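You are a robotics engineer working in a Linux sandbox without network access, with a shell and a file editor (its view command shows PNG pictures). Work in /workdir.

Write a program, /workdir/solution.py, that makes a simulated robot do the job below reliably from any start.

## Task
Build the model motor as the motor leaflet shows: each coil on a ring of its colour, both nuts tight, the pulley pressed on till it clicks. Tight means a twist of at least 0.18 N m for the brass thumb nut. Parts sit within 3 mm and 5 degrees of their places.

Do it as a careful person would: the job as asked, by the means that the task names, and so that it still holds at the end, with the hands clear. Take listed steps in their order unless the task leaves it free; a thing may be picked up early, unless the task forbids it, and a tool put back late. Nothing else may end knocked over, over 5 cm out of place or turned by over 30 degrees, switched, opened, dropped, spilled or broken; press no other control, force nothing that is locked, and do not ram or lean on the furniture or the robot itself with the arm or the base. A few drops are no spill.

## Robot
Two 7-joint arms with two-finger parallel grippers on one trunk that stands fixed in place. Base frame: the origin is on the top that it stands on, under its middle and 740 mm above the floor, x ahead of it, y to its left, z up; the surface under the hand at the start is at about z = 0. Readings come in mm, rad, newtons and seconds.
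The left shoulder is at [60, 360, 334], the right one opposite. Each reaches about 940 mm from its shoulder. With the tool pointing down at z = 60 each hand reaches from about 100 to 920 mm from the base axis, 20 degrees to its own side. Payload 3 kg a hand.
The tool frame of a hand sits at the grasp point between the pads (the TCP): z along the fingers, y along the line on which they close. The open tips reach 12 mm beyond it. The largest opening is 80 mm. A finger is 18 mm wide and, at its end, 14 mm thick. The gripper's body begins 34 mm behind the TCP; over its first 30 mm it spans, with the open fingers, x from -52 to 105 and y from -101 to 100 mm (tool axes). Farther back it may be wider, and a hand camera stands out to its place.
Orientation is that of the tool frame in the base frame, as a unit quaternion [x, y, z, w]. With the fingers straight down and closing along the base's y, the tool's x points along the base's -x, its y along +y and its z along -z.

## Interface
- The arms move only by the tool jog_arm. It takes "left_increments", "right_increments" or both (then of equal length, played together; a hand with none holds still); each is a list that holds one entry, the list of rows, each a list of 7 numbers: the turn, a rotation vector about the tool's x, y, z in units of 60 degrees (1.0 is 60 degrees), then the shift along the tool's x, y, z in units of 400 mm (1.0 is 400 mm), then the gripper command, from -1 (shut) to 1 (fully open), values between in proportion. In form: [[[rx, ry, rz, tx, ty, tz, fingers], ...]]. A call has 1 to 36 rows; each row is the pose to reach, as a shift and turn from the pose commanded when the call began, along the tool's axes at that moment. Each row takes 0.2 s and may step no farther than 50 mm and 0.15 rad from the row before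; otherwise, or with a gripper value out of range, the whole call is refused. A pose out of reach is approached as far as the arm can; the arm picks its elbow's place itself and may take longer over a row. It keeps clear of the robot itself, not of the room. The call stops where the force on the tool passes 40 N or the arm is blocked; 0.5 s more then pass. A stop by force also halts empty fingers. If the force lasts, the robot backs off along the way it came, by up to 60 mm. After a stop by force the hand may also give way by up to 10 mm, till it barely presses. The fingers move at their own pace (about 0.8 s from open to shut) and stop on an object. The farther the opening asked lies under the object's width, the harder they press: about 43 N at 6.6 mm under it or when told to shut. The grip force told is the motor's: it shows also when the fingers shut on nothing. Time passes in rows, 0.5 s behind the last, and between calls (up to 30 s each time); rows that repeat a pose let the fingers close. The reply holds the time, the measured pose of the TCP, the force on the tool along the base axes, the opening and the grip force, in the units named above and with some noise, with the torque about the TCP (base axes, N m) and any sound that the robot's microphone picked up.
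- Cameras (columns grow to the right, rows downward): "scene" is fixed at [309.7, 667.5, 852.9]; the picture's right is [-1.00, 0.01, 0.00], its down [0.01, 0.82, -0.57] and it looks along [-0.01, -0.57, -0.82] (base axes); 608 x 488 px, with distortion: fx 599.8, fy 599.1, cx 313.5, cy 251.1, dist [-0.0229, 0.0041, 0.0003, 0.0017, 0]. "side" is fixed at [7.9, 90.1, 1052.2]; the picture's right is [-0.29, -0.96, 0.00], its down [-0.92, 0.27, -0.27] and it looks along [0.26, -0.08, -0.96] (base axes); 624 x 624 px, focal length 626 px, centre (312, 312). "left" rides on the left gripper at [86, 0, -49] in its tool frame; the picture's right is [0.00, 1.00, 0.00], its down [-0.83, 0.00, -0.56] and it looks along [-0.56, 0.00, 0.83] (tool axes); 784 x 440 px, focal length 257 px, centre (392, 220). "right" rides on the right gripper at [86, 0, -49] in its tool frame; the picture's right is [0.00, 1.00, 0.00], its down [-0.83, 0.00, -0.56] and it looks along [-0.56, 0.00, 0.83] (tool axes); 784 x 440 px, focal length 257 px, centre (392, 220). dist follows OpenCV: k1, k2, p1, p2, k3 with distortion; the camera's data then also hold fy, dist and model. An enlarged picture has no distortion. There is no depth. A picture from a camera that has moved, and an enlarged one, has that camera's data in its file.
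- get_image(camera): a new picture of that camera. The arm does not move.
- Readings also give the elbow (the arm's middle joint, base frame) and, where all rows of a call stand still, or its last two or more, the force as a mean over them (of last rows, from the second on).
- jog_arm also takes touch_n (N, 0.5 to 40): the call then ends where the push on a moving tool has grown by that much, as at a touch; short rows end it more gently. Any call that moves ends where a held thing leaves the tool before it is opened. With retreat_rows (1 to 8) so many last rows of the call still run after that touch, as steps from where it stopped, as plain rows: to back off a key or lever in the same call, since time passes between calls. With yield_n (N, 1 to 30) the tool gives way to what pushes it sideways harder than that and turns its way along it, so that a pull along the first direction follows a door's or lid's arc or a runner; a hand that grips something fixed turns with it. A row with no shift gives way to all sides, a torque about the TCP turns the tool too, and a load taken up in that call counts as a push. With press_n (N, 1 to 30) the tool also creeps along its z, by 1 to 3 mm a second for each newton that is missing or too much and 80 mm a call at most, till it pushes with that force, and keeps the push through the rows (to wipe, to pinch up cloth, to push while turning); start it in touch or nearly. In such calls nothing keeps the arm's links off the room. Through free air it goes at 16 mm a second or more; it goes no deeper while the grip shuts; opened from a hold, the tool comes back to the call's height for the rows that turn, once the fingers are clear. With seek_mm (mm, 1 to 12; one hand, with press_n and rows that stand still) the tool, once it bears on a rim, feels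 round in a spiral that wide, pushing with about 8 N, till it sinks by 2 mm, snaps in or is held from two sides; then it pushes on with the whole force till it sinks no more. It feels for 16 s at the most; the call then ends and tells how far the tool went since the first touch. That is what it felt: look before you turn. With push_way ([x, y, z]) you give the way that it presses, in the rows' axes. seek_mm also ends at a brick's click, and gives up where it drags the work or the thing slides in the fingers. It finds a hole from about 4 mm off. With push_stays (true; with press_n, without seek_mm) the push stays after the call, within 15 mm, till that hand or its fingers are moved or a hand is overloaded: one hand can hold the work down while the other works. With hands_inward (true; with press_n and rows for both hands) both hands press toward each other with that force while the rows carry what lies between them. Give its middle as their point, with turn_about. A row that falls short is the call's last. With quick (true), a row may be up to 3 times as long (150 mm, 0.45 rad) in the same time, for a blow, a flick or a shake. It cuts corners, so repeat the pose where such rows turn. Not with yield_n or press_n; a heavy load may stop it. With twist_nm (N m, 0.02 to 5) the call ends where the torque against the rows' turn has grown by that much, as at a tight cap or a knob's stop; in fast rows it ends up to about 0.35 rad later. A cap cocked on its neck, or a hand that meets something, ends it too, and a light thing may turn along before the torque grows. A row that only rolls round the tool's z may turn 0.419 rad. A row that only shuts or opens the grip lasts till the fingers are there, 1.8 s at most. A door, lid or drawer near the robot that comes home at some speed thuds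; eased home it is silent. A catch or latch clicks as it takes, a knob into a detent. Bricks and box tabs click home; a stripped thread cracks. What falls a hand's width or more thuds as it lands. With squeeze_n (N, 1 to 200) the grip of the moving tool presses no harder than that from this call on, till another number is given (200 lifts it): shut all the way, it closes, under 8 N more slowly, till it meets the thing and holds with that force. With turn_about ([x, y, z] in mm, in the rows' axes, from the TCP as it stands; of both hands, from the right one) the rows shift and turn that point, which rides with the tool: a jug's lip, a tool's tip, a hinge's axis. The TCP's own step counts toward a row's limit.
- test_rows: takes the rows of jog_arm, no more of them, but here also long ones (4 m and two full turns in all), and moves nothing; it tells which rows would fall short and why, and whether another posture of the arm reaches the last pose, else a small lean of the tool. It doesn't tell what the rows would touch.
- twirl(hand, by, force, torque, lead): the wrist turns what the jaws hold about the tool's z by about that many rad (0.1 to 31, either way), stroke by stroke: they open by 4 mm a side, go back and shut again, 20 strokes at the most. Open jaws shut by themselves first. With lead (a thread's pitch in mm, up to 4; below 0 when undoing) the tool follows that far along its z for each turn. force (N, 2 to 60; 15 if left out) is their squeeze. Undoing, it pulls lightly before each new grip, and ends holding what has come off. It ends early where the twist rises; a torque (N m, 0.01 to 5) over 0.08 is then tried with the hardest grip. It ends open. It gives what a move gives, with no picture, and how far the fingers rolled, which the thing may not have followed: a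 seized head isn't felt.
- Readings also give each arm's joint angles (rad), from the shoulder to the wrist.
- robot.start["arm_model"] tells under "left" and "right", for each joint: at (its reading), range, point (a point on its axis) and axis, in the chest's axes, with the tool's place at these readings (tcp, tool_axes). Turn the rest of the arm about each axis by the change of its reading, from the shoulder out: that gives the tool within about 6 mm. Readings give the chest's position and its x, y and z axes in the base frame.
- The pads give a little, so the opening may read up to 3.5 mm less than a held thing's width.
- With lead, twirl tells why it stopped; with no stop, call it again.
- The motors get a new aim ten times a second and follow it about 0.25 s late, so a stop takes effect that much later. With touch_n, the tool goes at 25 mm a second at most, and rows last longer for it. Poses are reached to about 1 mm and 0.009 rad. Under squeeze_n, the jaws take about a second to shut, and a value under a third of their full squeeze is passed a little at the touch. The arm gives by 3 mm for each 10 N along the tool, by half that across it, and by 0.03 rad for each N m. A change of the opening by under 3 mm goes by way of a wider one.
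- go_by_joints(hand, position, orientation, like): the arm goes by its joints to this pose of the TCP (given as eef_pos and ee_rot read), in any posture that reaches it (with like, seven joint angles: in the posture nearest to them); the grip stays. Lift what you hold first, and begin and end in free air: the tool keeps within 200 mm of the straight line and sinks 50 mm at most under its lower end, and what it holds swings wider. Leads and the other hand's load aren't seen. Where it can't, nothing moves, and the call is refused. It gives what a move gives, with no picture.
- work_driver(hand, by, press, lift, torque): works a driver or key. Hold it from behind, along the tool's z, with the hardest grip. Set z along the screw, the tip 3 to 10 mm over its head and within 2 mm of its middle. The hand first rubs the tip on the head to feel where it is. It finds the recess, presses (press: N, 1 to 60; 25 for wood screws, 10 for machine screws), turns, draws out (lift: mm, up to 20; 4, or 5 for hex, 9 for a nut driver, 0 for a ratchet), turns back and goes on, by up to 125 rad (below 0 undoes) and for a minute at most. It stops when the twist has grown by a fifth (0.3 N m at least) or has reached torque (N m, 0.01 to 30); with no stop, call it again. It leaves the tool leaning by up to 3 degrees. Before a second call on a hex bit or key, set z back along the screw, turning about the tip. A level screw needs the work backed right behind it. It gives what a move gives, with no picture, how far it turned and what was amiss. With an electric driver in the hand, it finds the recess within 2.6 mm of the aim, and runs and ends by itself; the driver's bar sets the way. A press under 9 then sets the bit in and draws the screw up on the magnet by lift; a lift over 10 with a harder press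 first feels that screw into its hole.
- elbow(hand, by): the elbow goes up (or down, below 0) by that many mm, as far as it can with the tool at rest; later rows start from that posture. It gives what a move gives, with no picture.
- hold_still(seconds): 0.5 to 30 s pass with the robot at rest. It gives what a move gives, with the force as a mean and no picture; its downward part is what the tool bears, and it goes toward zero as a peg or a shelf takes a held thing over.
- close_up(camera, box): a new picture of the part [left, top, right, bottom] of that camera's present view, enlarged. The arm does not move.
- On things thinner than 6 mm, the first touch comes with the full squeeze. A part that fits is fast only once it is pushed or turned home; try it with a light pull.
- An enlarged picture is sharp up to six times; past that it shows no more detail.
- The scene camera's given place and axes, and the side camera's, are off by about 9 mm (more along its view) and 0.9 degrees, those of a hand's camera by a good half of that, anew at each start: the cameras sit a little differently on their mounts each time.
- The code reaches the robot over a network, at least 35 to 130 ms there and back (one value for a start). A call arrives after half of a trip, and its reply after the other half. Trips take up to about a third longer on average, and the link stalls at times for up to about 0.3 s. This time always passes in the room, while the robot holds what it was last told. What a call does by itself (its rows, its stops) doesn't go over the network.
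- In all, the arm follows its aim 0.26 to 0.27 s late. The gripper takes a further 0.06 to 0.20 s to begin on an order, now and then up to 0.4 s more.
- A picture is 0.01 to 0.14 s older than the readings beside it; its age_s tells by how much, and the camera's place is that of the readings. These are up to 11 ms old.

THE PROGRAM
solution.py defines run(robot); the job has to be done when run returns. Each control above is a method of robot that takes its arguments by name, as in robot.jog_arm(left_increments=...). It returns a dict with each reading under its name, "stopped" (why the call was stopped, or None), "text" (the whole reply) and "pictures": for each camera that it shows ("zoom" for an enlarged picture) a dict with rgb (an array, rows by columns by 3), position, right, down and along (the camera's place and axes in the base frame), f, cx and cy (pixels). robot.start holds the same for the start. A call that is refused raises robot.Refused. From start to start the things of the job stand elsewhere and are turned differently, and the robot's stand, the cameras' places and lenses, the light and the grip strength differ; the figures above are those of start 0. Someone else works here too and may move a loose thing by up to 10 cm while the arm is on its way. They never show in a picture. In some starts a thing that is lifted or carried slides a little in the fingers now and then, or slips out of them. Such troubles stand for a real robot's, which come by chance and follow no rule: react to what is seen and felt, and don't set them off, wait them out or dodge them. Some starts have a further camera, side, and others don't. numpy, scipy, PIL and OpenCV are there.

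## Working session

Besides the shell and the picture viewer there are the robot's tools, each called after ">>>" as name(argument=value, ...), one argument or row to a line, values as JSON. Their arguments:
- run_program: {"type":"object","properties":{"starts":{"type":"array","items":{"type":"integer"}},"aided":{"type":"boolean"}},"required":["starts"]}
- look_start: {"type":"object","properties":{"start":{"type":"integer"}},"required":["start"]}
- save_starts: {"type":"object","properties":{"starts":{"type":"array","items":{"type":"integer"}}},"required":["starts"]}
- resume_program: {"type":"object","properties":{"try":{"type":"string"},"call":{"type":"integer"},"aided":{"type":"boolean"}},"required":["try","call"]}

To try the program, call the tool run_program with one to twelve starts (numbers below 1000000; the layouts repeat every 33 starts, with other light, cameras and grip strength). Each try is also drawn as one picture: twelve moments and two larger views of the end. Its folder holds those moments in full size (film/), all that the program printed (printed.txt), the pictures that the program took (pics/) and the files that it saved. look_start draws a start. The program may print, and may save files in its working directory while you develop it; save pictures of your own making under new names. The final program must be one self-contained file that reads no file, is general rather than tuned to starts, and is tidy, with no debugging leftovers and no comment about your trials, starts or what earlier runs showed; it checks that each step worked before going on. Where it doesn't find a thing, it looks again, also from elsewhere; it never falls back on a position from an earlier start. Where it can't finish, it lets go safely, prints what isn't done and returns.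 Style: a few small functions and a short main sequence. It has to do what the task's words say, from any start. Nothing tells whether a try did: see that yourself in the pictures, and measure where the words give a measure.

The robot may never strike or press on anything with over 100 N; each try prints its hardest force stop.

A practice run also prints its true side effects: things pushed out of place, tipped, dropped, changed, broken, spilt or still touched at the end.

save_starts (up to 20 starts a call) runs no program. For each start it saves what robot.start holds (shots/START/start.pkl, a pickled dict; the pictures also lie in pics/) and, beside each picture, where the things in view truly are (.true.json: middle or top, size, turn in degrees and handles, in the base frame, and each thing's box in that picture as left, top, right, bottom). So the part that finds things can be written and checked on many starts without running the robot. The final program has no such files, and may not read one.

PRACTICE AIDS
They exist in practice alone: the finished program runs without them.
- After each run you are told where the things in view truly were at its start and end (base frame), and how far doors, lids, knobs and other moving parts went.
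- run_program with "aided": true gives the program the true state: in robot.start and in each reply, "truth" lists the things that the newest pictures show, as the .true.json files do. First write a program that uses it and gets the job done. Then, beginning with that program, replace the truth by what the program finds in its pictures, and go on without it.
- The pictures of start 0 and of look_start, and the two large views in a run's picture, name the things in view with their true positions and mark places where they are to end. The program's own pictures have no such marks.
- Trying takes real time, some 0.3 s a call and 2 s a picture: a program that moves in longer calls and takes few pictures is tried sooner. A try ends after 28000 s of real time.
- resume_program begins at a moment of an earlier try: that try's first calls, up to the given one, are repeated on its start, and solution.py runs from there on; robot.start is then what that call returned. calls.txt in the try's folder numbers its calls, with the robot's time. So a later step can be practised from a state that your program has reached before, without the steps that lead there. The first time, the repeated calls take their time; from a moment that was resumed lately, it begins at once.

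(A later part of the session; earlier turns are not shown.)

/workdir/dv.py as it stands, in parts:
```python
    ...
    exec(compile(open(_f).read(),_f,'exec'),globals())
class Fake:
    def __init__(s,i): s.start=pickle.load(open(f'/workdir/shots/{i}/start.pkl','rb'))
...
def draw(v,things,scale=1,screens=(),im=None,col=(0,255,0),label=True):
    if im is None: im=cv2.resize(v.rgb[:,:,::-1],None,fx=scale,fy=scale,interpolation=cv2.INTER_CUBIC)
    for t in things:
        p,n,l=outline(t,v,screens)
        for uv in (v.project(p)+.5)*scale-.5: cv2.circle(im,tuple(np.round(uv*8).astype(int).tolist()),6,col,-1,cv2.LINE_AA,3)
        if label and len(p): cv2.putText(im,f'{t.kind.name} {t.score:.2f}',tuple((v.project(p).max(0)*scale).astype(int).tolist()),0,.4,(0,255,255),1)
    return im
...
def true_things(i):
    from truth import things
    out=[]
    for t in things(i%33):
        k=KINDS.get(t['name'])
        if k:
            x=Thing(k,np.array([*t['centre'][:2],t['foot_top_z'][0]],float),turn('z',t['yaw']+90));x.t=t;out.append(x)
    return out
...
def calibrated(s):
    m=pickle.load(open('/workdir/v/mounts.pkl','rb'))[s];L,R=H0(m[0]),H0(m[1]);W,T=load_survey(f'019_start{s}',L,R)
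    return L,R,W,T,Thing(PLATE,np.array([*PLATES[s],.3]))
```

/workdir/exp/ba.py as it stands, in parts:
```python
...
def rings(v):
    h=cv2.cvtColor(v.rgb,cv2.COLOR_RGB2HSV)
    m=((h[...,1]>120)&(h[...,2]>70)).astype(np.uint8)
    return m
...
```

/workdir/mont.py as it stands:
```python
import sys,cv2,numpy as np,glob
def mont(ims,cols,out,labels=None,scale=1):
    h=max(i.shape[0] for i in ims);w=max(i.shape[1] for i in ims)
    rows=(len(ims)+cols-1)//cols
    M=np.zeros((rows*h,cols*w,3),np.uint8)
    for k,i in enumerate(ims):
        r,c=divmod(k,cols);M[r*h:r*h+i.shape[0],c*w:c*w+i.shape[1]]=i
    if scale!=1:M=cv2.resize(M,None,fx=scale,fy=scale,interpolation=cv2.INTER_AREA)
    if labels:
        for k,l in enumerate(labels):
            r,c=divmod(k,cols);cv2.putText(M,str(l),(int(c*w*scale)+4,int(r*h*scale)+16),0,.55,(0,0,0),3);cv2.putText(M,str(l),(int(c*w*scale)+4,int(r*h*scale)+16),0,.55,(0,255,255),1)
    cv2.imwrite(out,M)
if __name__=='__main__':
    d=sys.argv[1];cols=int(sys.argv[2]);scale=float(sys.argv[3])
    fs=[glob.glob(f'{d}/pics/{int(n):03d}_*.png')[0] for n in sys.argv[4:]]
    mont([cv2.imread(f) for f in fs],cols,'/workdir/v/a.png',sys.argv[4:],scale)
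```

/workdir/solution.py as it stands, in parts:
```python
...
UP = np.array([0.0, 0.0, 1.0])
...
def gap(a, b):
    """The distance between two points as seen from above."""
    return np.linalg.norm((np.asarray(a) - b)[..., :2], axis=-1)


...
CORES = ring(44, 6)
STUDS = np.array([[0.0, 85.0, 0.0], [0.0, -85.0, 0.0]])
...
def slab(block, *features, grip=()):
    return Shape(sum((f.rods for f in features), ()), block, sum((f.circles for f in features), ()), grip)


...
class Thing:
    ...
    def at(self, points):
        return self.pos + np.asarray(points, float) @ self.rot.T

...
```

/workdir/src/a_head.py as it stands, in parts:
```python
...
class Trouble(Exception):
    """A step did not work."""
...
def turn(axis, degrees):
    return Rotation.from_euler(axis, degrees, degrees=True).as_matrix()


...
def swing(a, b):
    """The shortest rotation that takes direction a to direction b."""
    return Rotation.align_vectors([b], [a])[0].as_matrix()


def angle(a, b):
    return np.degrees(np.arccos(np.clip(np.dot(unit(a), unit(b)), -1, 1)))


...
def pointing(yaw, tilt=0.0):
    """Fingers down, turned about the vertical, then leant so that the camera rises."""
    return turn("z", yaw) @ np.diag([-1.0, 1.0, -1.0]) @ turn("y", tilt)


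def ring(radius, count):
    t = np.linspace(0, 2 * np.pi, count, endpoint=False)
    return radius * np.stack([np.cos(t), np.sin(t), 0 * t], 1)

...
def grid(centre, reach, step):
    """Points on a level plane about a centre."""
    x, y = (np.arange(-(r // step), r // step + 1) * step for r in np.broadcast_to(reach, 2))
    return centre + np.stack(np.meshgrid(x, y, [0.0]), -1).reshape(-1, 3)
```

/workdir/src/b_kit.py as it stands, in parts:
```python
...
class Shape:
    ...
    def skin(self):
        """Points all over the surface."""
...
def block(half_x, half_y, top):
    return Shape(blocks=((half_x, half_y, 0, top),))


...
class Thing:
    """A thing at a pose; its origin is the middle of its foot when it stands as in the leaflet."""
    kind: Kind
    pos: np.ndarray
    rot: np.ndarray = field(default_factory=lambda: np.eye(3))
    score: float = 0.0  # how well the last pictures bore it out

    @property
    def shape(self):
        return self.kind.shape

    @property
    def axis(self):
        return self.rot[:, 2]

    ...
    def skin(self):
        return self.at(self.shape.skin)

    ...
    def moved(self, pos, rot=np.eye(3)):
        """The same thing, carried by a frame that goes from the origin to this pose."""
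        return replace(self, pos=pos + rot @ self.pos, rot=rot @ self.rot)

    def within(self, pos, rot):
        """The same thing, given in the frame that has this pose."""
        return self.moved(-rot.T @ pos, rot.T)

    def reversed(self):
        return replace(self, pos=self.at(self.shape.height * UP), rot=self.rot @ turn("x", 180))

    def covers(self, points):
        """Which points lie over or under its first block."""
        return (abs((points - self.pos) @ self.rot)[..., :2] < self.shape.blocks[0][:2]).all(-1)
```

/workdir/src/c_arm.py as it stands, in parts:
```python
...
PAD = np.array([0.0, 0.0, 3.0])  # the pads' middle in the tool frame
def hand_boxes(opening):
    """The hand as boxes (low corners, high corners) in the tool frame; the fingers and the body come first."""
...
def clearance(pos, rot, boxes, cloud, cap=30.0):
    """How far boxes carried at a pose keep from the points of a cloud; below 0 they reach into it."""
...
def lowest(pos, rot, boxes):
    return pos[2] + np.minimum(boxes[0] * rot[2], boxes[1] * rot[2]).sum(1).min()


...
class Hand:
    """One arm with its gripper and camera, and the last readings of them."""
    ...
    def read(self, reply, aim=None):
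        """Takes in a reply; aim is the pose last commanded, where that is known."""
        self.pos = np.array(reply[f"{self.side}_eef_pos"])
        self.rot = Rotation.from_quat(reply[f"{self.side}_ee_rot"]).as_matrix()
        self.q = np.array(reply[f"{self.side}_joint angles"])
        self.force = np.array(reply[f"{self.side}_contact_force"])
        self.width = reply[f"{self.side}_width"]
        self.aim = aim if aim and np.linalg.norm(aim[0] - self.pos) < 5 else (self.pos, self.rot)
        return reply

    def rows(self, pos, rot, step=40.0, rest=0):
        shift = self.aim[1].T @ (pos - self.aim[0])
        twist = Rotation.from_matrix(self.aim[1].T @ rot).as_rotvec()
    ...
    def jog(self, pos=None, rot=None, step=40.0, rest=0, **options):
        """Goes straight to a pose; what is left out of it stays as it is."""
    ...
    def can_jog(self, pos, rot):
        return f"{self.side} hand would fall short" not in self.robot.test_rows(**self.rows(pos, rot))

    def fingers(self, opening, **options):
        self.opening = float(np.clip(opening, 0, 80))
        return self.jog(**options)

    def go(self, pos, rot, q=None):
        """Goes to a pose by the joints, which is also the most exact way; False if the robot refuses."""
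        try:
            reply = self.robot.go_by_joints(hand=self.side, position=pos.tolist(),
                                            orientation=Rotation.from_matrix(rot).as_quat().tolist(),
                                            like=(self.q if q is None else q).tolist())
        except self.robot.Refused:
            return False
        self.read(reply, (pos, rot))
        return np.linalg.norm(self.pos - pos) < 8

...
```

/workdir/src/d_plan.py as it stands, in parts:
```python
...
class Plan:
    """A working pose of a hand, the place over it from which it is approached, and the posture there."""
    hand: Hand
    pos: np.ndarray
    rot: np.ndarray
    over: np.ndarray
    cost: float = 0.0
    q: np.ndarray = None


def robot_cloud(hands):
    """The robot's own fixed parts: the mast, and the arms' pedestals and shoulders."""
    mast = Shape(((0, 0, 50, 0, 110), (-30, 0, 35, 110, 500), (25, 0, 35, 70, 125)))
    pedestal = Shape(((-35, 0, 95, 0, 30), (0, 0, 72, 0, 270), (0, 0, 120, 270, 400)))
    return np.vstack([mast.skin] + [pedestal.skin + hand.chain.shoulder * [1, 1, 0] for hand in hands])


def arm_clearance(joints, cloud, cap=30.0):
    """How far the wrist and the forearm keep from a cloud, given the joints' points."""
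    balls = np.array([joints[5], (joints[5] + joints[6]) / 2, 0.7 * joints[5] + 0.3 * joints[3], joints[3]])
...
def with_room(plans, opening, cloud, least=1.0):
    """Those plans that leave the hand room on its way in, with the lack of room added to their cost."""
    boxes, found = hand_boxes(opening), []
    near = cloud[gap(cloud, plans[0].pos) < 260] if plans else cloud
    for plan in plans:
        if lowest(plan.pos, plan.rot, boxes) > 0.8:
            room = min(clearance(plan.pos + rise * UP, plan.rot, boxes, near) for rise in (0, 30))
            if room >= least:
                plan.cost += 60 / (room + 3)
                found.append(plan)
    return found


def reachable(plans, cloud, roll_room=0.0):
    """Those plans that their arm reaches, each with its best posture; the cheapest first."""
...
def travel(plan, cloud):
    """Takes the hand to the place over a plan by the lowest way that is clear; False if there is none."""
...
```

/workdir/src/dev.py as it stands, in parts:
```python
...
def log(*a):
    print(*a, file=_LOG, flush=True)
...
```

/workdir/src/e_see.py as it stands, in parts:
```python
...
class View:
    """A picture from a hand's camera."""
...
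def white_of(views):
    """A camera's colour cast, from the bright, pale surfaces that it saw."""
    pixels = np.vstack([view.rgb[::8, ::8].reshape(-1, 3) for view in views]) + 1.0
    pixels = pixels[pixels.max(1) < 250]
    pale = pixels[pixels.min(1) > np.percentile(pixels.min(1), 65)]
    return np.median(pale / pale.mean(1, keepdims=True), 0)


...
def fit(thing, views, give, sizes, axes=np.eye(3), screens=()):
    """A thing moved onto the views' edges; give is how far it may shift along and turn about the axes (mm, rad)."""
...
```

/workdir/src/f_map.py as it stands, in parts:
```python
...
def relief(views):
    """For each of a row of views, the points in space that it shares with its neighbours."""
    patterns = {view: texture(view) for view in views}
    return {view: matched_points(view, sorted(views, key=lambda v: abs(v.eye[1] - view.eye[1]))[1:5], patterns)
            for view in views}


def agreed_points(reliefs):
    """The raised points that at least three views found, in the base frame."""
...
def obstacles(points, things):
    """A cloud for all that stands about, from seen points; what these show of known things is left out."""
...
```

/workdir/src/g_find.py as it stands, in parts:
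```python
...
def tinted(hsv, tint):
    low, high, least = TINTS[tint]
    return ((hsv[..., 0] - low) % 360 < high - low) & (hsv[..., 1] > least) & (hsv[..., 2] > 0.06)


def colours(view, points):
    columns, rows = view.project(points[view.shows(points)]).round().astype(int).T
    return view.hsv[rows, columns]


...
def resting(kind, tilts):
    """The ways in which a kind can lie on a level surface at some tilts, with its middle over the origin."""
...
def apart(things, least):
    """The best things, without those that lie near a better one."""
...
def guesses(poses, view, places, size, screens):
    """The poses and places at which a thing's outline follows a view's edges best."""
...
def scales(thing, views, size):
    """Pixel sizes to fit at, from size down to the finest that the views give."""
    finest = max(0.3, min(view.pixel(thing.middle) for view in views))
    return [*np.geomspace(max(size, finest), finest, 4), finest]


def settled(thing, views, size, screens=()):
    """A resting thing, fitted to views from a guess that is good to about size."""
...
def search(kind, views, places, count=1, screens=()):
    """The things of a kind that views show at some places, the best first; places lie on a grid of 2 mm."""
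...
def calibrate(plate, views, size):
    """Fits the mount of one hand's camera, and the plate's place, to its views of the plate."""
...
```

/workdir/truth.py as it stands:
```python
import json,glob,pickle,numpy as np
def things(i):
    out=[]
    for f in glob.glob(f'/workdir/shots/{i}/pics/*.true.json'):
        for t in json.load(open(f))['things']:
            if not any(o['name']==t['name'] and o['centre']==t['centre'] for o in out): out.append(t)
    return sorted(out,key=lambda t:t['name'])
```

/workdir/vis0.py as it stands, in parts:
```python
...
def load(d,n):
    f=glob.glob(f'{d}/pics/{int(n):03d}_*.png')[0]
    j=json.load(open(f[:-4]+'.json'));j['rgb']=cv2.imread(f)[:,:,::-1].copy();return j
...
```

View /workdir/v/a.png

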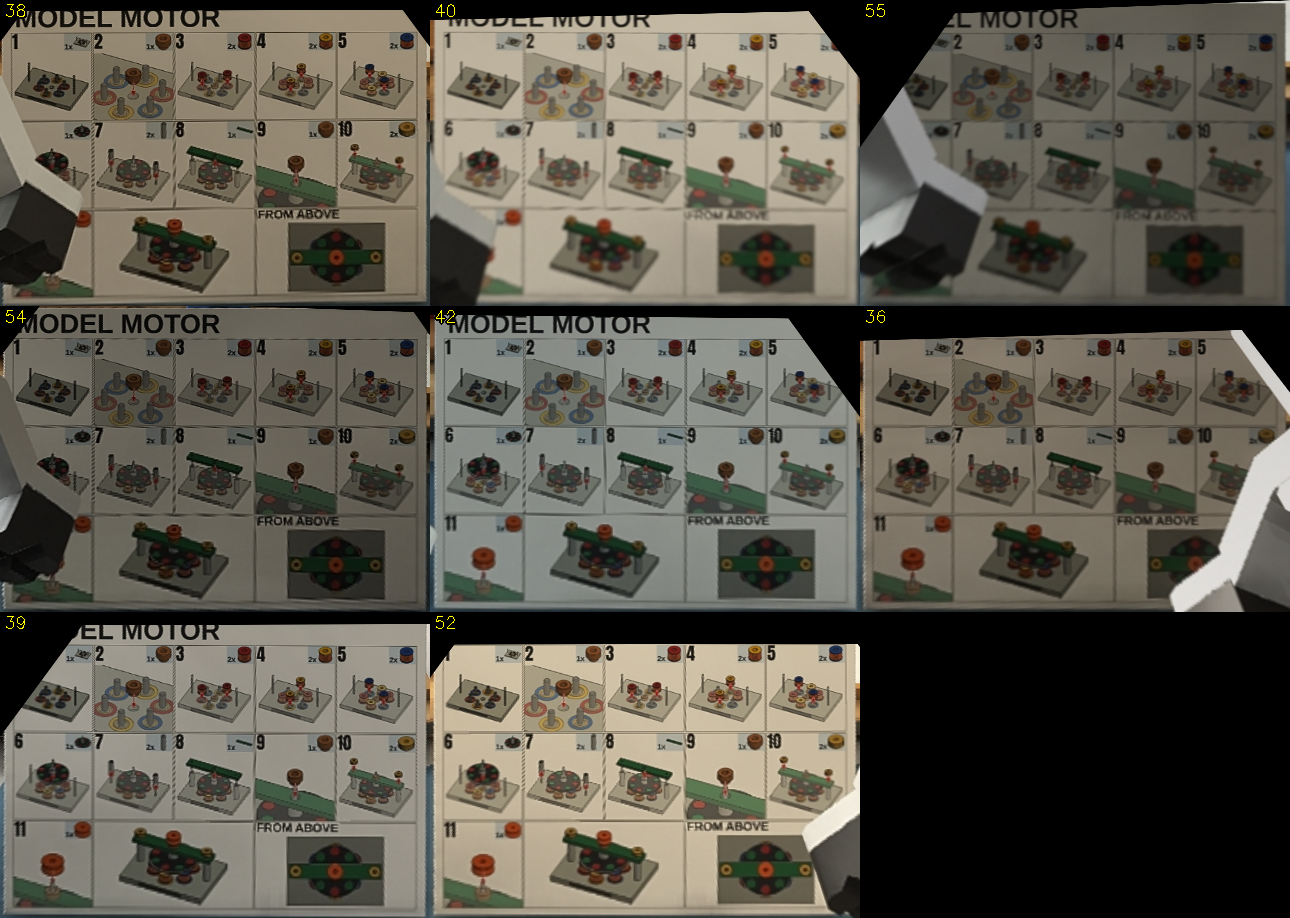

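```bash
cd /workdir && cat > src/h_bench.py <<'E'

# ---------------------------------------------------------------- the bench

EYE, SIGHT = np.array([86.0, 0.0, -49.0]), np.array([-0.56, 0.0, 0.83])  # a hand's camera in the tool frame


class Bench:
    """The hands, and what is known of the things about them."""

    def __init__(self, robot):
        self.hands = [Hand(robot, side) for side in ("left", "right")]
        self.surroundings = robot_cloud(self.hands)
        self.motor = self.stand = None  # the motor is the base plate with all that sits on it
        self.wanted = list(PARTS)  # the kinds of the parts that are not yet on the motor
        self.loose = []
        self.failed = []  # plans that came to nothing

    def things(self):
        return [thing for thing in (self.motor, self.stand, *self.loose) if thing]

    def cloud(self, without=None):
        return np.vstack([self.surroundings] + [thing.skin for thing in self.things() if thing is not without])

    def park(self, hand):
        side = np.sign(hand.chain.shoulder[1])
        pos = np.array([150.0, 750.0 * side, 380.0])
        if gap(hand.pos, pos) > 20:
            for plan in reachable([Plan(hand, pos, pointing(75 * side), pos)], self.surroundings):
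                travel(plan, self.cloud())

    def arrive(self, plans, tries=25):
        """Takes a hand over the first plan that proves possible, the other hand out of its way; None if none does."""
        tried = list(self.failed)
        for plan in plans:
            if len(tried) < len(self.failed) + tries and not any(plan.resembles(other) for other in tried):
                tried.append(plan)
                self.park(self.hands[plan.hand is self.hands[0]])
                if travel(plan, self.cloud()) and plan.hand.can_jog(plan.pos, plan.rot):
                    return plan
        return None

    def places(self, centre, reach):
        """The places about a centre at which a loose part could rest: on the table, the stand or the motor."""
        flat = grid(centre * [1, 1, 0], reach, 2)
        places = [flat[~np.any([slab.covers(flat) for slab in (self.motor, self.stand) if slab], 0)]]
        if self.stand:
            places.append(flat[self.stand.covers(flat)] + SLAB_TOP * UP)
        on_motor, rods = flat[self.motor.covers(flat)], np.array(self.motor.shape.rods)
        margins = cdist(on_motor[:, :2], self.motor.at(rods[:, :3] * [1, 1, 0])[:, :2]) - rods[:, 2]
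        for level in {SLAB_TOP, *rods[rods[:, 2] > 40, 4], *(block[3] for block in self.motor.shape.blocks)}:
            rising = (rods[:, 3] < level + 10) & (rods[:, 4] > level)
            places.append(on_motor[(margins[:, rising] > 11).all(1) & (gap(on_motor, self.motor.pos) > 20)] + level * UP)
        return np.vstack(places)


def look(hand, point=None, span=None):
    """A view from a hand's camera: all of it, or enlarged so that it is about span wide at a point."""
    if point is None:
        return View(hand.robot.get_image(camera=hand.side)["pictures"][hand.side], hand)
    lens = hand.robot.start["pictures"][hand.side]
    size = np.array(lens["rgb"].shape[1::-1])
    x, y, depth = np.array([[0, 1, 0], np.cross(SIGHT, [0, 1, 0]), SIGHT]) @ (hand.rot.T @ (point - hand.pos) - EYE)
    half = size * np.clip(span * lens["f"] / depth / size[0], 1 / 6, 1) / 2
    middle = np.clip(size / 2 + lens["f"] * np.array([x, y]) / depth, half, size - half)
    reply = hand.robot.close_up(camera=hand.side, box=np.r_[middle - half, middle + half].round().astype(int).tolist())
    return View(reply["pictures"]["zoom"], hand)


def sweep(bench, hand, middle=0.0, reach=900.0, shift=0.0):
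    """Views from high over a hand's half of the table, each a wide one and one twice as large."""
    side = np.sign(hand.chain.shoulder[1])
    rot, pairs = pointing(-90 * side, 34), []
    eyes = [np.array([x + shift, side * (20 + 100 * k + shift), 480])
            for k, x in enumerate((300, 380, 260, 340, 410, 280, 360, 290, 370))]
    for eye in eyes[::1 if abs(hand.pos[1]) < 400 else -1]:
        pos = eye - rot @ EYE
        if abs(eye[1] - middle) < reach and bench.arrive(reachable([Plan(hand, pos, rot, pos)], bench.surroundings)):
            pairs.append((look(hand), look(hand, eye * [1, 1, 0], 730)))
    return [wide for wide, _ in pairs], [large for _, large in pairs]


def near_views(bench, hand):
    """Views of the base plate from close by, with the hand turned another way for each."""
    target, cloud, views = bench.motor.at(30 * UP), bench.cloud(), []
    for wish in (0, 34, 0, 34):
        plans = []
        for yaw, tilt, distance in product(range(0, 360, 20), (0, 34), (200, 280)):
            rot = pointing(yaw, tilt)
            pos = target - rot @ (EYE + distance * SIGHT)
            if all(angle(rot[:, 1], view.tool[1][:, 1]) > 55 for view in views):
                plans.append(Plan(hand, pos, rot, pos, 4 * (tilt != wish) + distance / 10))
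        if bench.arrive(reachable(with_room(plans, 80, cloud, 20), cloud), tries=10):
            views.append(look(hand, target, 380))
    return views


def take_stock(bench, wide, large):
    """Finds the stand and the loose parts in the views of a sweep."""
    middle, reach = np.array([330.0, bench.motor.pos[1], 0.0]), (400, 540)
    bench.stand = None
    flat = bench.places(middle, reach)
    bench.stand = next(iter(search(STAND, wide, flat[flat[:, 2] == 0])), None)
    places, found = bench.places(middle, reach), []
    for kind in dict.fromkeys(bench.wanted):
        found += search(kind, large, places, bench.wanted.count(kind), [bench.motor])[:bench.wanted.count(kind) + 2]
    bench.loose = []
    for thing in apart(found, 12):
        if [other.kind for other in bench.loose].count(thing.kind) < bench.wanted.count(thing.kind):
            bench.loose.append(thing)


def survey(bench):
    """Looks over the table: finds the base plate, fits the cameras to it, finds the parts and maps all else."""
    for hand in bench.hands:
        hand.jog(np.array([min(hand.pos[0], 520), hand.pos[1], 400.0]))
    wide, large = {}, {}
    for shift in (0, 50):
        for hand in bench.hands:
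            wide[hand], large[hand] = sweep(bench, hand, shift=shift)
            hand.white = white_of(wide[hand])
        plates = search(PLATE, sum(wide.values(), []), grid(np.array([380.0, 0.0, 0.0]), (300, 760), 2))
        if plates:
            break
    else:
        raise Trouble("the base plate is not to be seen")
    far = {}
    for hand in bench.hands:
        far[hand] = [view for views in (wide, large)
                     for view in sorted(views[hand], key=lambda view: gap(view.eye, plates[0].pos))[:4]]
    for hand in sorted(bench.hands, key=lambda hand: -gap(hand.chain.shoulder, plates[0].pos)):
        bench.motor = calibrate(plates[0], far[hand], 10)
    reliefs = {view: points for views in wide.values() for view, points in relief(views).items()}
    bench.surroundings = np.vstack([robot_cloud(bench.hands), obstacles(agreed_points(reliefs), [bench.motor])])
    for hand in bench.hands[::-1]:
        near = near_views(bench, hand)
        plate = calibrate(bench.motor, far[hand] + near, 6)
        bench.motor = plate if len(near) > 2 else bench.motor
    take_stock(bench, sum(wide.values(), []), sum(large.values(), []))
    bench.surroundings = np.vstack([robot_cloud(bench.hands), obstacles(agreed_points(reliefs), bench.things())])
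    return [ring_tint(sum(large.values(), []), bench.motor.at(core + SLAB_TOP * UP)) for core in CORES]


def ring_tint(views, centre):
    """The colour of the ring round a core."""
    hsv = np.vstack([colours(view, centre + ring(15.7, 40)) for view in views if gap(view.eye, centre) < 200])
    return max(COILS, key=lambda tint: tinted(hsv, tint).sum())


def look_round(bench, shift):
    """Finds the motor, the stand and the loose parts anew, from above."""
    wide, large = [], []
    for hand in bench.hands:
        own = sweep(bench, hand, bench.motor.pos[1], 480, shift)
        wide, large = wide + own[0], large + own[1]
    bench.motor = refound(bench.motor, sorted(wide, key=lambda view: gap(view.eye, bench.motor.pos))[:3])
    take_stock(bench, wide, large)


def refound(motor, views):
    """The motor as some views show it: about where it was, or else pushed aside."""
    found = settled(motor, views, 1.5)
    if found.score < SURE:
        for yaw in range(-36, 37, 6):
            pose = replace(motor, rot=turn("z", yaw) @ motor.rot)
            for guess in apart(guesses([pose], views[0], grid(motor.pos, 120, 4), 4.0, ()), 10)[:2]:
                found = max(found, settled(guess, views, 4.0), key=lambda thing: thing.score)
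    if found.score < 0.7 * SURE:
        raise Trouble("the base plate is not to be seen")
    return found
E
cat > src/i_handle.py <<'E'

# ---------------------------------------------------------------- handling the parts

HOVER = 22.0  # a held part is looked at this far over the place where it enters
TILTS = (0, 15, -15, 30, -30, 48)  # at which a hand works just over the table


@dataclass(eq=False)
class Step:
    """A part of the leaflet: its seat on the base plate, and the height of its foot when it begins to enter."""
    kind: Kind
    seat: np.ndarray
    entry: float


def grasps(hand, thing):
    """The poses in which a hand could grip a thing."""
    kind, plans = thing.kind, []
    upright = abs(thing.axis[2]) > 0.97
    length = thing.rot[:, 1] if kind is BRIDGE else thing.axis
    bearing = np.degrees(np.arctan2(length[1], length[0]))
    yaws = range(0, 360, 15) if upright and kind is not BRIDGE else (bearing, bearing + 180)
    offsets = (0, 30, -30, 55, -55) if kind is BRIDGE else (0,)
    tips = [corners[:6] for corners in hand_boxes(kind.width)]
    floor = thing.skin[:, 2].min() + (kind.ledge if thing.axis[2] > 0.97 else 1.5)
    for yaw, tilt, offset in product(yaws, TILTS, offsets):
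        rot = pointing(yaw, tilt)
        pos = thing.at([0, offset, kind.waist]) - rot @ PAD
        pos[2] += max(0, floor - lowest(pos, rot, tips))
        cost = 0.2 * abs(tilt) * upright + 0.08 * abs(offset) + 2 * (hand.pos[2] > 350)
        plans.append(Plan(hand, pos, rot, pos + 90 * UP, cost, thing=thing))
    return plans


def placings(bench, hand, held, step):
    """The poses in which a hand could bring what it holds to its seat, the cheapest first."""
    if step.kind is NUT and angle(held.axis, -UP) > 4:
        return []
    plans, cloud = [], bench.cloud()
    for yaw in range(0, 360, 180 if step.kind is BRIDGE else 15):
        rot = bench.motor.rot @ turn("z", yaw) @ held.rot.T
        pos = bench.motor.at(step.seat) - rot @ held.pos
        plans.append(Plan(hand, pos, rot, pos + (step.entry - step.seat[2] + HOVER) * UP))
    return reachable(with_room(plans, step.kind.width + 5, cloud, -2), cloud, 0.15 * (step.kind is NUT))


def lean_left(held, tilts=TILTS):
    """How far from upright a held thing is, for each tilt of the hand."""
    return np.array([angle(pointing(0, tilt) @ held.axis, UP) for tilt in tilts])


def grasp_plans(bench, step):
    """Ways to take a part for a step, the best first; those from which it can go straight to its seat count most."""
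    plans, after = [], {}
    for thing in [thing for thing in bench.loose if thing.kind is step.kind]:
        cloud = bench.cloud(thing)
        ends = [thing, thing.reversed()] if step.kind.reversible else [thing]
        own = [plan for end in ends if end.axis[2] > -0.5 or len(ends) == 1
               for hand in bench.hands for plan in grasps(hand, end)]
        for plan in reachable(with_room(own, step.kind.width + SPARE, cloud), cloud):
            held = plan.thing.within(plan.pos, plan.rot)
            key = plan.hand, *np.round(np.r_[held.axis * 20, held.pos / 4])
            if key not in after:
                onward = placings(bench, plan.hand, held, step)
                after[key] = onward[0].cost if onward else 200 + lean_left(held).min()
            plan.cost, plan.source = plan.cost + after[key], thing
            plans.append(plan)
    return sorted(plans, key=lambda plan: plan.cost)
E
```

```text
(no output)
```

```bash
cd /workdir && cat > src/i_handle.py <<'E'

# ---------------------------------------------------------------- taking and putting down

TILTS = (0, 15, -15, 30, -30, 48)  # at which a hand can work just over the table
SPARE = 10.0  # the fingers open so much wider than a part
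HOVER = 22.0  # a held part is looked at this far over the place where it enters


@dataclass(eq=False)
class Step:
    """A part of the leaflet: its seat on the base plate, and the height of its foot as it begins to enter."""
    kind: Kind
    seat: np.ndarray
    entry: float

    def done(self, motor):
        """The part as it is to sit."""
        return Thing(self.kind, motor.at(self.seat), motor.rot)


def grasps(hand, thing):
    """The poses in which a hand could grip a thing."""
    kind, plans = thing.kind, []
    level = abs(thing.axis[2]) > 0.97
    length = thing.rot[:, 1] if kind is BRIDGE else thing.axis
    bearing = np.degrees(np.arctan2(length[1], length[0]))
    yaws = range(0, 360, 15) if level and kind is not BRIDGE else (bearing, bearing + 180)
    offsets = (0, 30, -30, 55, -55) if kind is BRIDGE else (0,)
    ends = [thing, thing.reversed()] if kind.reversible and not level else [thing]
    tips = [corners[:6] for corners in hand_boxes(kind.width)]
    floor = thing.skin[:, 2].min() + (kind.ledge if thing.axis[2] > 0.97 else 1.5)
    for yaw, tilt, offset, end in product(yaws, TILTS, offsets, ends):
        rot = pointing(yaw, tilt)
        pos = end.at([0, offset, kind.waist]) - rot @ PAD
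        pos[2] += max(0, floor - lowest(pos, rot, tips))
        cost = 0.2 * abs(tilt) * level + 0.08 * abs(offset) + 2 * (hand.pos[2] > 350)
        plans.append(Plan(hand, pos, rot, pos + 90 * UP, cost, thing=thing, held=end.within(pos, rot)))
    return plans


def placing(hand, held, goal, rise):
    """The pose of a hand that brings what it holds to a goal."""
    rot = goal.rot @ held.rot.T
    pos = goal.pos - rot @ held.pos
    return Plan(hand, pos, rot, pos + rise * UP, thing=goal, held=held)


def placings(bench, hand, held, step):
    """The ways in which a hand could bring what it holds to its seat, the cheapest first."""
    if step.kind is NUT and angle(held.axis, -UP) > 4:
        return []
    goal, cloud = step.done(bench.motor), bench.cloud()
    plans = [placing(hand, held, replace(goal, rot=goal.rot @ turn("z", yaw)), step.entry - step.seat[2] + HOVER)
             for yaw in range(0, 360, 180 if step.kind is BRIDGE else 15)]
    return reachable(with_room(plans, step.kind.width + 5, cloud, -2), cloud, 0.15 * (step.kind is NUT))


def leans(held):
    """How far from upright a held thing would be at each tilt of the hand."""
    return np.array([angle(pointing(0, tilt) @ held.axis, UP) for tilt in TILTS])


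def grasp_plans(bench, step):
    """The ways to take a part for a step; the best are those from which it can go straight to its seat."""
    plans, onward = [], {}
    for thing in [thing for thing in bench.loose if thing.kind is step.kind]:
        cloud, own = bench.cloud(thing), [plan for hand in bench.hands for plan in grasps(hand, thing)]
        plans += reachable(with_room(own, step.kind.width + SPARE, cloud), cloud)
    for plan in plans:
        key = plan.hand, *np.round(np.r_[plan.held.axis * 20, plan.held.pos / 4])
        if key not in onward:
            ways = placings(bench, plan.hand, plan.held, step)
            onward[key] = ways[0].cost if ways else 200 + 3 * leans(plan.held).min()
        plan.cost += onward[key]
    return sorted(plans, key=lambda plan: plan.cost)


def close_look(bench, hand, thing):
    """A loose thing as the hand's camera shows it from close by."""
    view = look(hand, thing.middle, 2.2 * np.ptp(thing.skin, axis=0).max() + 60)
    screens = [bench.motor, bench.stand] if bench.stand else [bench.motor]
    if thing.kind.small:
        places = grid(thing.middle * [1, 1, 0] + thing.skin[:, 2].min() * UP, 12, 2)
        found = search(thing.kind, [view], places, screens=screens)
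    else:
        found = [settled(thing, [view], 3.0, screens)]
    log("   close look", thing.kind.name, [(f.middle - thing.middle, round(angle(f.axis, UP)), round(f.score, 2)) for f in found])
    if not found or found[0].score < SURE:
        raise Trouble("it is no longer where it was")
    return found[0]


def fetch(bench, step):
    """Takes a part for a step, and tells which hand holds it."""
    for _ in range(3):
        plan = bench.arrive(grasp_plans(bench, step), opening=step.kind.width + SPARE)
        if not plan:
            raise Trouble("no hand gets at it")
        hand = plan.hand
        hand.lower(plan.pos + 40 * UP, plan.rot)
        seen = close_look(bench, hand, plan.thing)
        bench.loose[bench.loose.index(plan.thing)] = seen
        aim = min(grasps(hand, seen), key=plan.apart)
        if plan.apart(aim) < 12:
            break
        hand.jog(plan.over)
    else:
        raise Trouble("it does not look the same twice")
    hand.go(aim.pos + 25 * UP, aim.rot)
    hand.lower(aim.pos, aim.rot)
    hand.fingers(0)
    if not -4.5 < hand.width - step.kind.width < 1.5:
        raise Trouble("the fingers did not close on it")
    bench.loose.remove(seen)
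    hand.held = aim.held.moved(aim.pos, aim.rot).within(hand.pos, hand.rot)
    hand.held.pos[1] -= hand.held.at(step.kind.waist * UP)[1]
    hand.jog(aim.over, step=20)
    return hand


def free_spots(bench):
    """Places on the table near the motor with room about them, the roomiest first."""
    spots = grid(np.array([350.0, 0.7 * bench.motor.pos[1], 0.0]), (150, 330), 30)
    room = np.minimum(KDTree(bench.cloud()[:, :2]).query(spots[:, :2])[0], 100)
    cramp = sum(np.maximum(400 - gap(spots, hand.chain.shoulder), 0) for hand in bench.hands)
    merits = room - 0.5 * cramp - 0.05 * gap(spots, bench.motor.pos)
    marks = [Thing(BUSH, spot, score=merit) for spot, merit in zip(spots[room > 40], merits[room > 40])]
    return [mark.pos for mark in apart(marks, 70)[:5]]


def set_down(bench, hand):
    """Puts a held part on the table, as nearly upright as the hand can."""
    held, plans, cloud = hand.held, [], bench.cloud()
    tips = [corners[:6] for corners in hand_boxes(hand.width)]
    for (rank, spot), (tilt, lean) in product(enumerate(free_spots(bench)), zip(TILTS, leans(held))):
        for yaw in range(0, 360, 30) if lean < leans(held).min() + 20 else ():
            rot = pointing(yaw, tilt)
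            pos = spot - rot @ held.middle * [1, 1, 0]
            pos[2] = max(0.5 - (held.skin @ rot[2]).min(), 1.5 - lowest(np.zeros(3), rot, tips))
            plans.append(Plan(hand, pos, rot, pos + 80 * UP, 3 * rank + 2 * lean + 0.1 * abs(tilt)))
    plan = bench.arrive(reachable(with_room(plans, held.kind.width + SPARE, cloud, 8), cloud))
    if not plan:
        raise Trouble("there is nowhere to put it down")
    hand.jog(plan.pos, plan.rot, step=10, touch_n=4)
    left = held.moved(hand.pos, hand.rot)
    hand.release()
    hand.jog(plan.pos + 40 * UP)
    bench.loose.append(min((pose.moved(left.middle * [1, 1, 0]) for pose in resting(left.kind, left.kind.tilts)),
                           key=lambda pose: angle(pose.axis, left.axis)))
    bench.loose[-1] = close_look(bench, hand, bench.loose[-1])
    hand.jog(plan.over)


# ---------------------------------------------------------------- putting parts on the motor

def in_hand(hand):
    """The held part in the tool frame, as the hand's camera shows it; between the pads it can slide and swing."""
    held = hand.held.moved(hand.pos, hand.rot)
    view = look(hand, held.middle, 2 * np.ptp(held.skin, axis=0).max() + 40)
    seen = fit(held, [view], [2, 0.3, 2, 0.01, 0.1, 0.01], scales(held, [view], 1.5), hand.rot)
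    new = seen.within(hand.pos, hand.rot)
    log("   in hand", new.pos - hand.held.pos, np.degrees(Rotation.from_matrix(new.rot @ hand.held.rot.T).as_rotvec()), round(seen.score, 2), "at", new.pos)
    return new if seen.score > 0.7 * SURE else hand.held


def line_up(bench, hand, step):
    """Brings the held part over its seat, by sight; gives the pose that seats it, or None if there is no way."""
    for _ in range(4):
        plan = bench.arrive(placings(bench, hand, hand.held, step))
        if not plan:
            return None
        goal, before = plan.thing.within(bench.motor.pos, bench.motor.rot), bench.motor
        hand.held = in_hand(hand)
        bench.motor = refound(bench.motor, [look(hand)], [hand.held.moved(hand.pos, hand.rot)])
        log("   motor", bench.motor.pos, bench.motor.pos - before.pos, round(np.degrees(np.arctan2(bench.motor.rot[1, 0], bench.motor.rot[0, 0])), 2), round(bench.motor.score, 2))
        aim = placing(hand, hand.held, goal.moved(bench.motor.pos, bench.motor.rot), plan.over[2] - plan.pos[2])
        if plan.apart(aim) < 8:
            return aim
    raise Trouble("it does not stay over its seat")


def slide_on(hand, aim):
    """Lowers a part to its seat, feeling for the way in if it catches; True if it got there."""
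    hand.jog(aim.pos - 6 * UP, aim.rot, step=5, touch_n=6)
    log("   depth", hand.pos - aim.pos)
    for _ in range(2):
        if hand.pos[2] > aim.pos[2] + 2:
            hand.jog(rest=3, press_n=12, seek_mm=3, push_way=(-hand.rot[2]).tolist())
            log("   SEEK depth", hand.pos - aim.pos)
    return hand.pos[2] < aim.pos[2] + 2


def screw_on(hand, aim):
    """Runs a nut down its stud and tightens it; True once it is tight on its seat."""
    hand.jog(aim.pos, aim.rot, step=5, touch_n=4)
    log("   depth", hand.pos - aim.pos)
    if hand.pos[2] > aim.pos[2] + 9.5:
        return False
    hand.held = None
    for _ in range(6):
        reply = hand.read(hand.robot.twirl(hand=hand.side, by=31, force=15, torque=0.3, lead=1.0))
        hand.opening = hand.width
        log("   depth", hand.pos - aim.pos)
        if "rose to the torque" in reply["text"]:
            return True
    raise Trouble("it does not get tight")


def press_on(hand, aim):
    """Presses the pulley on, harder and harder; True once it clicks."""
    replies = [hand.jog(aim.pos - 3 * UP, aim.rot, step=5, touch_n=6)]
    for options in ({"press_n": 12, "seek_mm": 3}, {"press_n": 20}, {"press_n": 28}):
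        log("   depth", hand.pos - aim.pos)
        if not any("snap" in reply["text"] for reply in replies):
            replies.append(hand.jog(rest=4, push_way=(-hand.rot[2]).tolist(), **options))
    return any("snap" in reply["text"] for reply in replies)


def put_on(bench, hand, step):
    """Puts the held part on the motor and lets go; False if the part is still in the hand."""
    for _ in range(3):
        aim = line_up(bench, hand, step)
        if not aim:
            break
        hand.go(aim.over - (HOVER - 4) * UP, aim.rot)
        if {NUT: screw_on, PULLEY: press_on}.get(step.kind, slide_on)(hand, aim):
            hand.release(5)
            hand.jog(hand.aim[0] + 45 * UP, step=25)
            return True
        hand.jog(hand.aim[0] + (aim.over - hand.pos)[2] * UP, step=15)
    return False


def sits(bench, hand, step):
    """Whether the hand's camera shows the part of a step on its seat."""
    goal = step.done(bench.motor)
    view = look(hand, goal.middle, 2 * np.ptp(goal.skin, axis=0).max() + 60)
    seen = fit(goal, [view], [0.5, 0.5, 4, 0.05, 0.05, 0.005], scales(goal, [view], 1.5), screens=[bench.motor])
    log("   sits", seen.pos - goal.pos, round(angle(seen.axis, UP), 1), round(seen.score, 2))
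    return seen.score > 0.7 * SURE and np.linalg.norm(seen.middle - goal.middle) < 3 and angle(seen.axis, UP) < 5
E
cat > src/j_main.py <<'E'

# ---------------------------------------------------------------- the job

def leaflet(rings):
    """The steps of the leaflet in their order, given the colours of the rings."""
    coils = [Step(COILS[tint], core + 20 * UP, 46) for tint in ("red", "yellow", "blue")
             for core, own in zip(CORES, rings) if own == tint]
    return [Step(BUSH, 12 * UP, 20), *coils, Step(ROTOR, 14 * UP, 30),
            *(Step(SPACER, stud + 20 * UP, 100) for stud in STUDS), Step(BRIDGE, 80 * UP, 118), Step(BUSH, 82 * UP, 118),
            *(Step(NUT, stud + 90 * UP, 100) for stud in STUDS), Step(PULLEY, 106 * UP, 118)]


def free_hands(bench):
    """Puts down what a hand holds, and lifts the hands out of the work."""
    for hand in bench.hands:
        if hand.held:
            try:
                set_down(bench, hand)
            except Trouble as trouble:
                print(f"putting a part down: {trouble}")
        if not hand.held and hand.pos[2] < 170:
            hand.fingers(hand.width + SPARE)
            hand.jog(hand.aim[0] * [1, 1, 0] + 170 * UP, step=20)


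def carry_out(bench, step):
    """Does one step; after a mishap it looks round again and starts the step afresh."""
    for attempt in range(8):
        try:
            if attempt and lost:
                look_round(bench, 40 * (attempt % 3 - 1))
            lost = False
            hand = fetch(bench, step)
            if not put_on(bench, hand, step):
                set_down(bench, hand)
            elif sits(bench, hand, step):
                return
            else:
                raise Trouble("it is not on its seat")
        except Trouble as trouble:
            print(f"{step.kind.name}: {trouble}")
            log("TROUBLE", trouble)
            lost = True
            free_hands(bench)
    raise Trouble(f"the {step.kind.name} could not be put on")


def run(robot):
    bench = Bench(robot)
    try:
        for step in leaflet(survey(bench)):
            log("=====", step.kind.name, robot.n)
            carry_out(bench, step)
            bench.add(step.kind, step.seat)
        print("The motor is built.")
    except Trouble as trouble:
        print(f"Stopped: {trouble}. Not on the motor: {', '.join(kind.name for kind in bench.wanted)}.")
    free_hands(bench)
    for hand in bench.hands:
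        bench.park(hand)
E
python3 - <<'E'
import re
def sub(f,a,b):
    s=open(f).read();assert s.count(a)==1,(f,a,s.count(a));open(f,'w').write(s.replace(a,b))
sub('src/d_plan.py','''    q: np.ndarray = None
''','''    q: np.ndarray = None
    thing: Thing = None  # that it takes, or is to put in place
    held: Thing = None  # the same in the tool frame

    def apart(self, other):
        """How much two plans for one thing differ, in mm and degrees together."""
        return (np.linalg.norm(self.pos - other.pos) + 40 * np.linalg.norm(self.rot - other.rot)
                + 0.5 * angle(self.held.axis, other.held.axis))

    def resembles(self, other):
        return self.hand is other.hand and (abs(self.q - other.q) < [0.15] * 6 + [1.0]).all()
''')
sub('src/d_plan.py',"room = min(clearance(plan.pos + rise * UP, plan.rot, boxes, near) for rise in (0, 30))",
 "room = min(clearance(pos, plan.rot, boxes, near) for pos in np.linspace(plan.pos, plan.over, 3))")
sub('src/d_plan.py',"near = cloud[gap(cloud, plans[0].pos) < 260] if plans else cloud\n    for plan in plans:\n",
 "if plans:\n        cloud = cloud[cdist(cloud[:, :2], [plan.pos[:2] for plan in plans[::6]]).min(1) < 240]\n    for plan in plans:\n")
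sub('src/d_plan.py',"plan.rot, boxes, near)","plan.rot, boxes, cloud)")
sub('src/c_arm.py','''        self.aim = aim if aim and np.linalg.norm(aim[0] - self.pos) < 5 else (self.pos, self.rot)
''','''        self.aim = aim if aim and np.linalg.norm(aim[0] - self.pos) < 5 else (self.pos, self.rot)
        if self.held and (self.width < self.held.kind.width - 5 or "left the tool" in str(reply["stopped"])):
            self.held = None
            raise Trouble("it slipped out of the fingers")
''')
sub('src/c_arm.py','''    def go(self, pos, rot, q=None):''','''    def lower(self, pos, rot):
        """Goes to a pose slowly; nothing should be in the way."""
        if self.jog(pos, rot, step=10, touch_n=8)["stopped"] and np.linalg.norm(self.pos - pos) > 3:
            raise Trouble("the hand met something on its way")

    def release(self, spare=10.0):
        if self.held:
            width, self.held = self.held.kind.width, None
            self.fingers(width + spare)

    def go(self, pos, rot, q=None):''')
sub('src/h_bench.py','def arrive(self, plans, tries=25):','def arrive(self, plans, opening=None, tries=25):')
sub('src/h_bench.py','''                if travel(plan, self.cloud())''','''                if opening and abs(plan.hand.width - opening) > 1:
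                    plan.hand.fingers(opening)
                if travel(plan, self.cloud())''')
sub('src/h_bench.py','''    def park(self, hand):''','''    def add(self, kind, seat):
        """Notes that a part is on the motor."""
        self.wanted.remove(kind)
        self.motor = replace(self.motor, kind=replace(PLATE, shape=self.motor.shape + kind.shape.at(seat)))

    def park(self, hand):''')
sub('src/h_bench.py','def refound(motor, views):','def refound(motor, views, screens=()):')
sub('src/h_bench.py','settled(motor, views, 1.5)','settled(motor, views, 1.5, screens)')
sub('src/h_bench.py','4.0, ()), 10)','4.0, screens), 10)')
sub('src/h_bench.py','settled(guess, views, 4.0)','settled(guess, views, 4.0, screens)')
sub('dv.py',"class Fake:","def log(*a): print(*a)\nclass Fake:")
E
cat > exp/f1.py <<'E'
# offline feasibility of grasps and placings on all layouts
import sys;sys.path.insert(0,'/workdir')
from dv import *
from truth import things
E
python3 - <<'E'
import json,glob
from truth import things
for i in (0,5,22,20):
    print(i,[ (t['name'],t['centre'],t['size'],t['yaw']) for t in things(i) if t['name'] in('rotor stand','magnet rotor','spacer tube','press lever')])
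j=json.load(open(glob.glob('/workdir/shots/0/pics/*scene.true.json')[0]));print(j.keys()); print({k:v for k,v in j.items() if k!='things'})
E
```

```text
0 [('magnet rotor', [342.0, -253.0, 56.0], [116.0, 116.0, 104.0], -84.0), ('spacer tube', [251.0, -303.0, 50.0], [16.0, 16.0, 60.0], -84.0), ('spacer tube', [354.0, -155.0, 50.0], [16.0, 16.0, 60.0], -84.0)]
5 [('magnet rotor', [408.0, -332.0, 52.0], [116.0, 116.0, 104.0], -141.0), ('spacer tube', [232.0, -301.0, 50.0], [16.0, 16.0, 60.0], -99.0), ('spacer tube', [369.0, -184.0, 50.0], [16.0, 16.0, 60.0], -99.0)]
22 [('magnet rotor', [40.0, -625.0, 52.0], [116.0, 116.0, 104.0], 102.0), ('spacer tube', [224.0, -761.0, 50.0], [16.0, 16.0, 60.0], -93.0), ('spacer tube', [349.0, -632.0, 50.0], [16.0, 16.0, 60.0], -93.0)]
20 [('magnet rotor', [438.0, -346.0, 44.0], [116.0, 116.0, 104.0], 21.0), ('rotor stand', [359.0, -206.0, 17.0], [190.0, 185.0, 34.0], -88.0), ('spacer tube', [296.0, -271.0, 50.0], [16.0, 16.0, 60.0], -88.0), ('spacer tube', [409.0, -130.0, 50.0], [16.0, 16.0, 60.0], -88.0)]
dict_keys(['time_s', 'things'])
{'time_s': 0.0}
```

```bash
cd /workdir && cat > exp/b1.py <<'E'
# builds offline benches from saved surveys
import sys;sys.path.insert(0,'/workdir')
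from dv import *
for s in map(int,sys.argv[1:]):
    L,R,W,T,P=calibrated(s);b=Bench(Fake(s%33));b.motor=P
    t=time.time();take_stock(b,W,T);t1=time.time()
    pts=agreed_points(relief(W[:9])|relief(W[9:]));C=obstacles(pts,b.things())
    TT=true_things(s)
    print(s,round(t1-t),len(b.loose),round(b.stand.score,2),[ring_tint(T,P.at(c+20*UP))[0] for c in CORES],[(f.kind.name,f.middle) for f in b.loose if min(gap(x.t['centre'],f.middle) for x in TT if x.kind is f.kind)>3],len(C))
    pickle.dump((C,(b.stand.pos,b.stand.rot),[(f.kind.name,f.pos,f.rot) for f in b.loose]),open(f'v/B{s}.pkl','wb'))
E
(python3 exp/b1.py 34 38 40 53 55 54 > v/o1 2>&1 &  python3 exp/b1.py 62 42 36 39 52 64 > v/o2 2>&1; wait); cat v/o1 v/o2
```

```text
34 46 14 0.84 ['y', 'b', 'r', 'y', 'b', 'r'] [] 10718
38 51 13 0.62 ['y', 'b', 'r', 'y', 'b', 'r'] [] 9954
40 56 15 0.82 ['y', 'b', 'r', 'y', 'b', 'r'] [('spacer', array([723.97, 225.57,   8.  ]))] 10602
53 26 15 0.87 ['y', 'b', 'r', 'y', 'b', 'r'] [] 10681
55 18 15 0.86 ['y', 'b', 'r', 'y', 'b', 'r'] [('spacer', array([708.91, 120.51,  30.  ]))] 10127
54 44 15 0.84 ['y', 'b', 'r', 'y', 'b', 'r'] [('spacer', array([725.9 , -63.13,   8.  ])), ('spacer', array([17.32,  3.47,  8.  ]))] 9615
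62 17 15 0.88 ['y', 'b', 'r', 'y', 'b', 'r'] [] 11972
42 20 15 0.9 ['y', 'b', 'r', 'y', 'b', 'r'] [] 10672
36 58 14 0.86 ['y', 'b', 'r', 'y', 'b', 'r'] [] 10747
39 21 15 0.75 ['y', 'b', 'r', 'y', 'b', 'r'] [] 11053
52 21 15 0.9 ['y', 'b', 'r', 'y', 'b', 'r'] [] 9459
64 46 13 0.64 ['y', 'b', 'r', 'y', 'b', 'r'] [] 10812
```

```bash
cd /workdir && cat > exp/v12.py <<'E'
import sys;sys.path.insert(0,'/workdir')
from dv import *
ims=[]
for s in (38,64,39):
    L,R,W,T,P=calibrated(s)
    F=search(STAND,W,grid(np.array([330,P.pos[1],0]),(400,540),2))
    print([(f.pos,round(f.score,2)) for f in F],[(t.t['centre']) for t in true_things(s) if t.kind is SPACER])
    sp=np.mean([t.t['centre'] for t in true_things(s) if t.kind is SPACER],0)
    v=min(T,key=lambda v:gap(v.eye,sp));ims.append(draw(v,F))
mont(ims,2,'v/a.png')
E
python3 exp/v12.py
```

```text
[(array([301.76, 538.09,   0.03]), np.float64(0.62)), (array([ 308.18, -246.68,   -0.01]), np.float64(0.62)), (array([301.8 , 511.83,   0.01]), np.float64(0.54)), (array([329.33, 538.05,   0.01]), np.float64(0.5))] [[232.0, -301.0, 50.0], [369.0, -184.0, 50.0]]
[(array([301.64, 536.74,   0.02]), np.float64(0.64)), (array([ 292.41, -214.64,    0.02]), np.float64(0.57)), (array([ 323.72, -212.56,   -0.  ]), np.float64(0.55)), (array([301.56, 511.78,   0.01]), np.float64(0.53)), (array([327.38, 536.7 ,   0.01]), np.float64(0.52))] [[255.0, -276.0, 50.0], [377.0, -144.0, 50.0]]
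[(array([ 349.17, -222.29,    0.02]), np.float64(0.75)), (array([300.77, 537.52,   0.02]), np.float64(0.62)), (array([300.84, 512.58,   0.01]), np.float64(0.52))] [[265.0, -256.0, 50.0], [425.0, -175.0, 50.0]]
```

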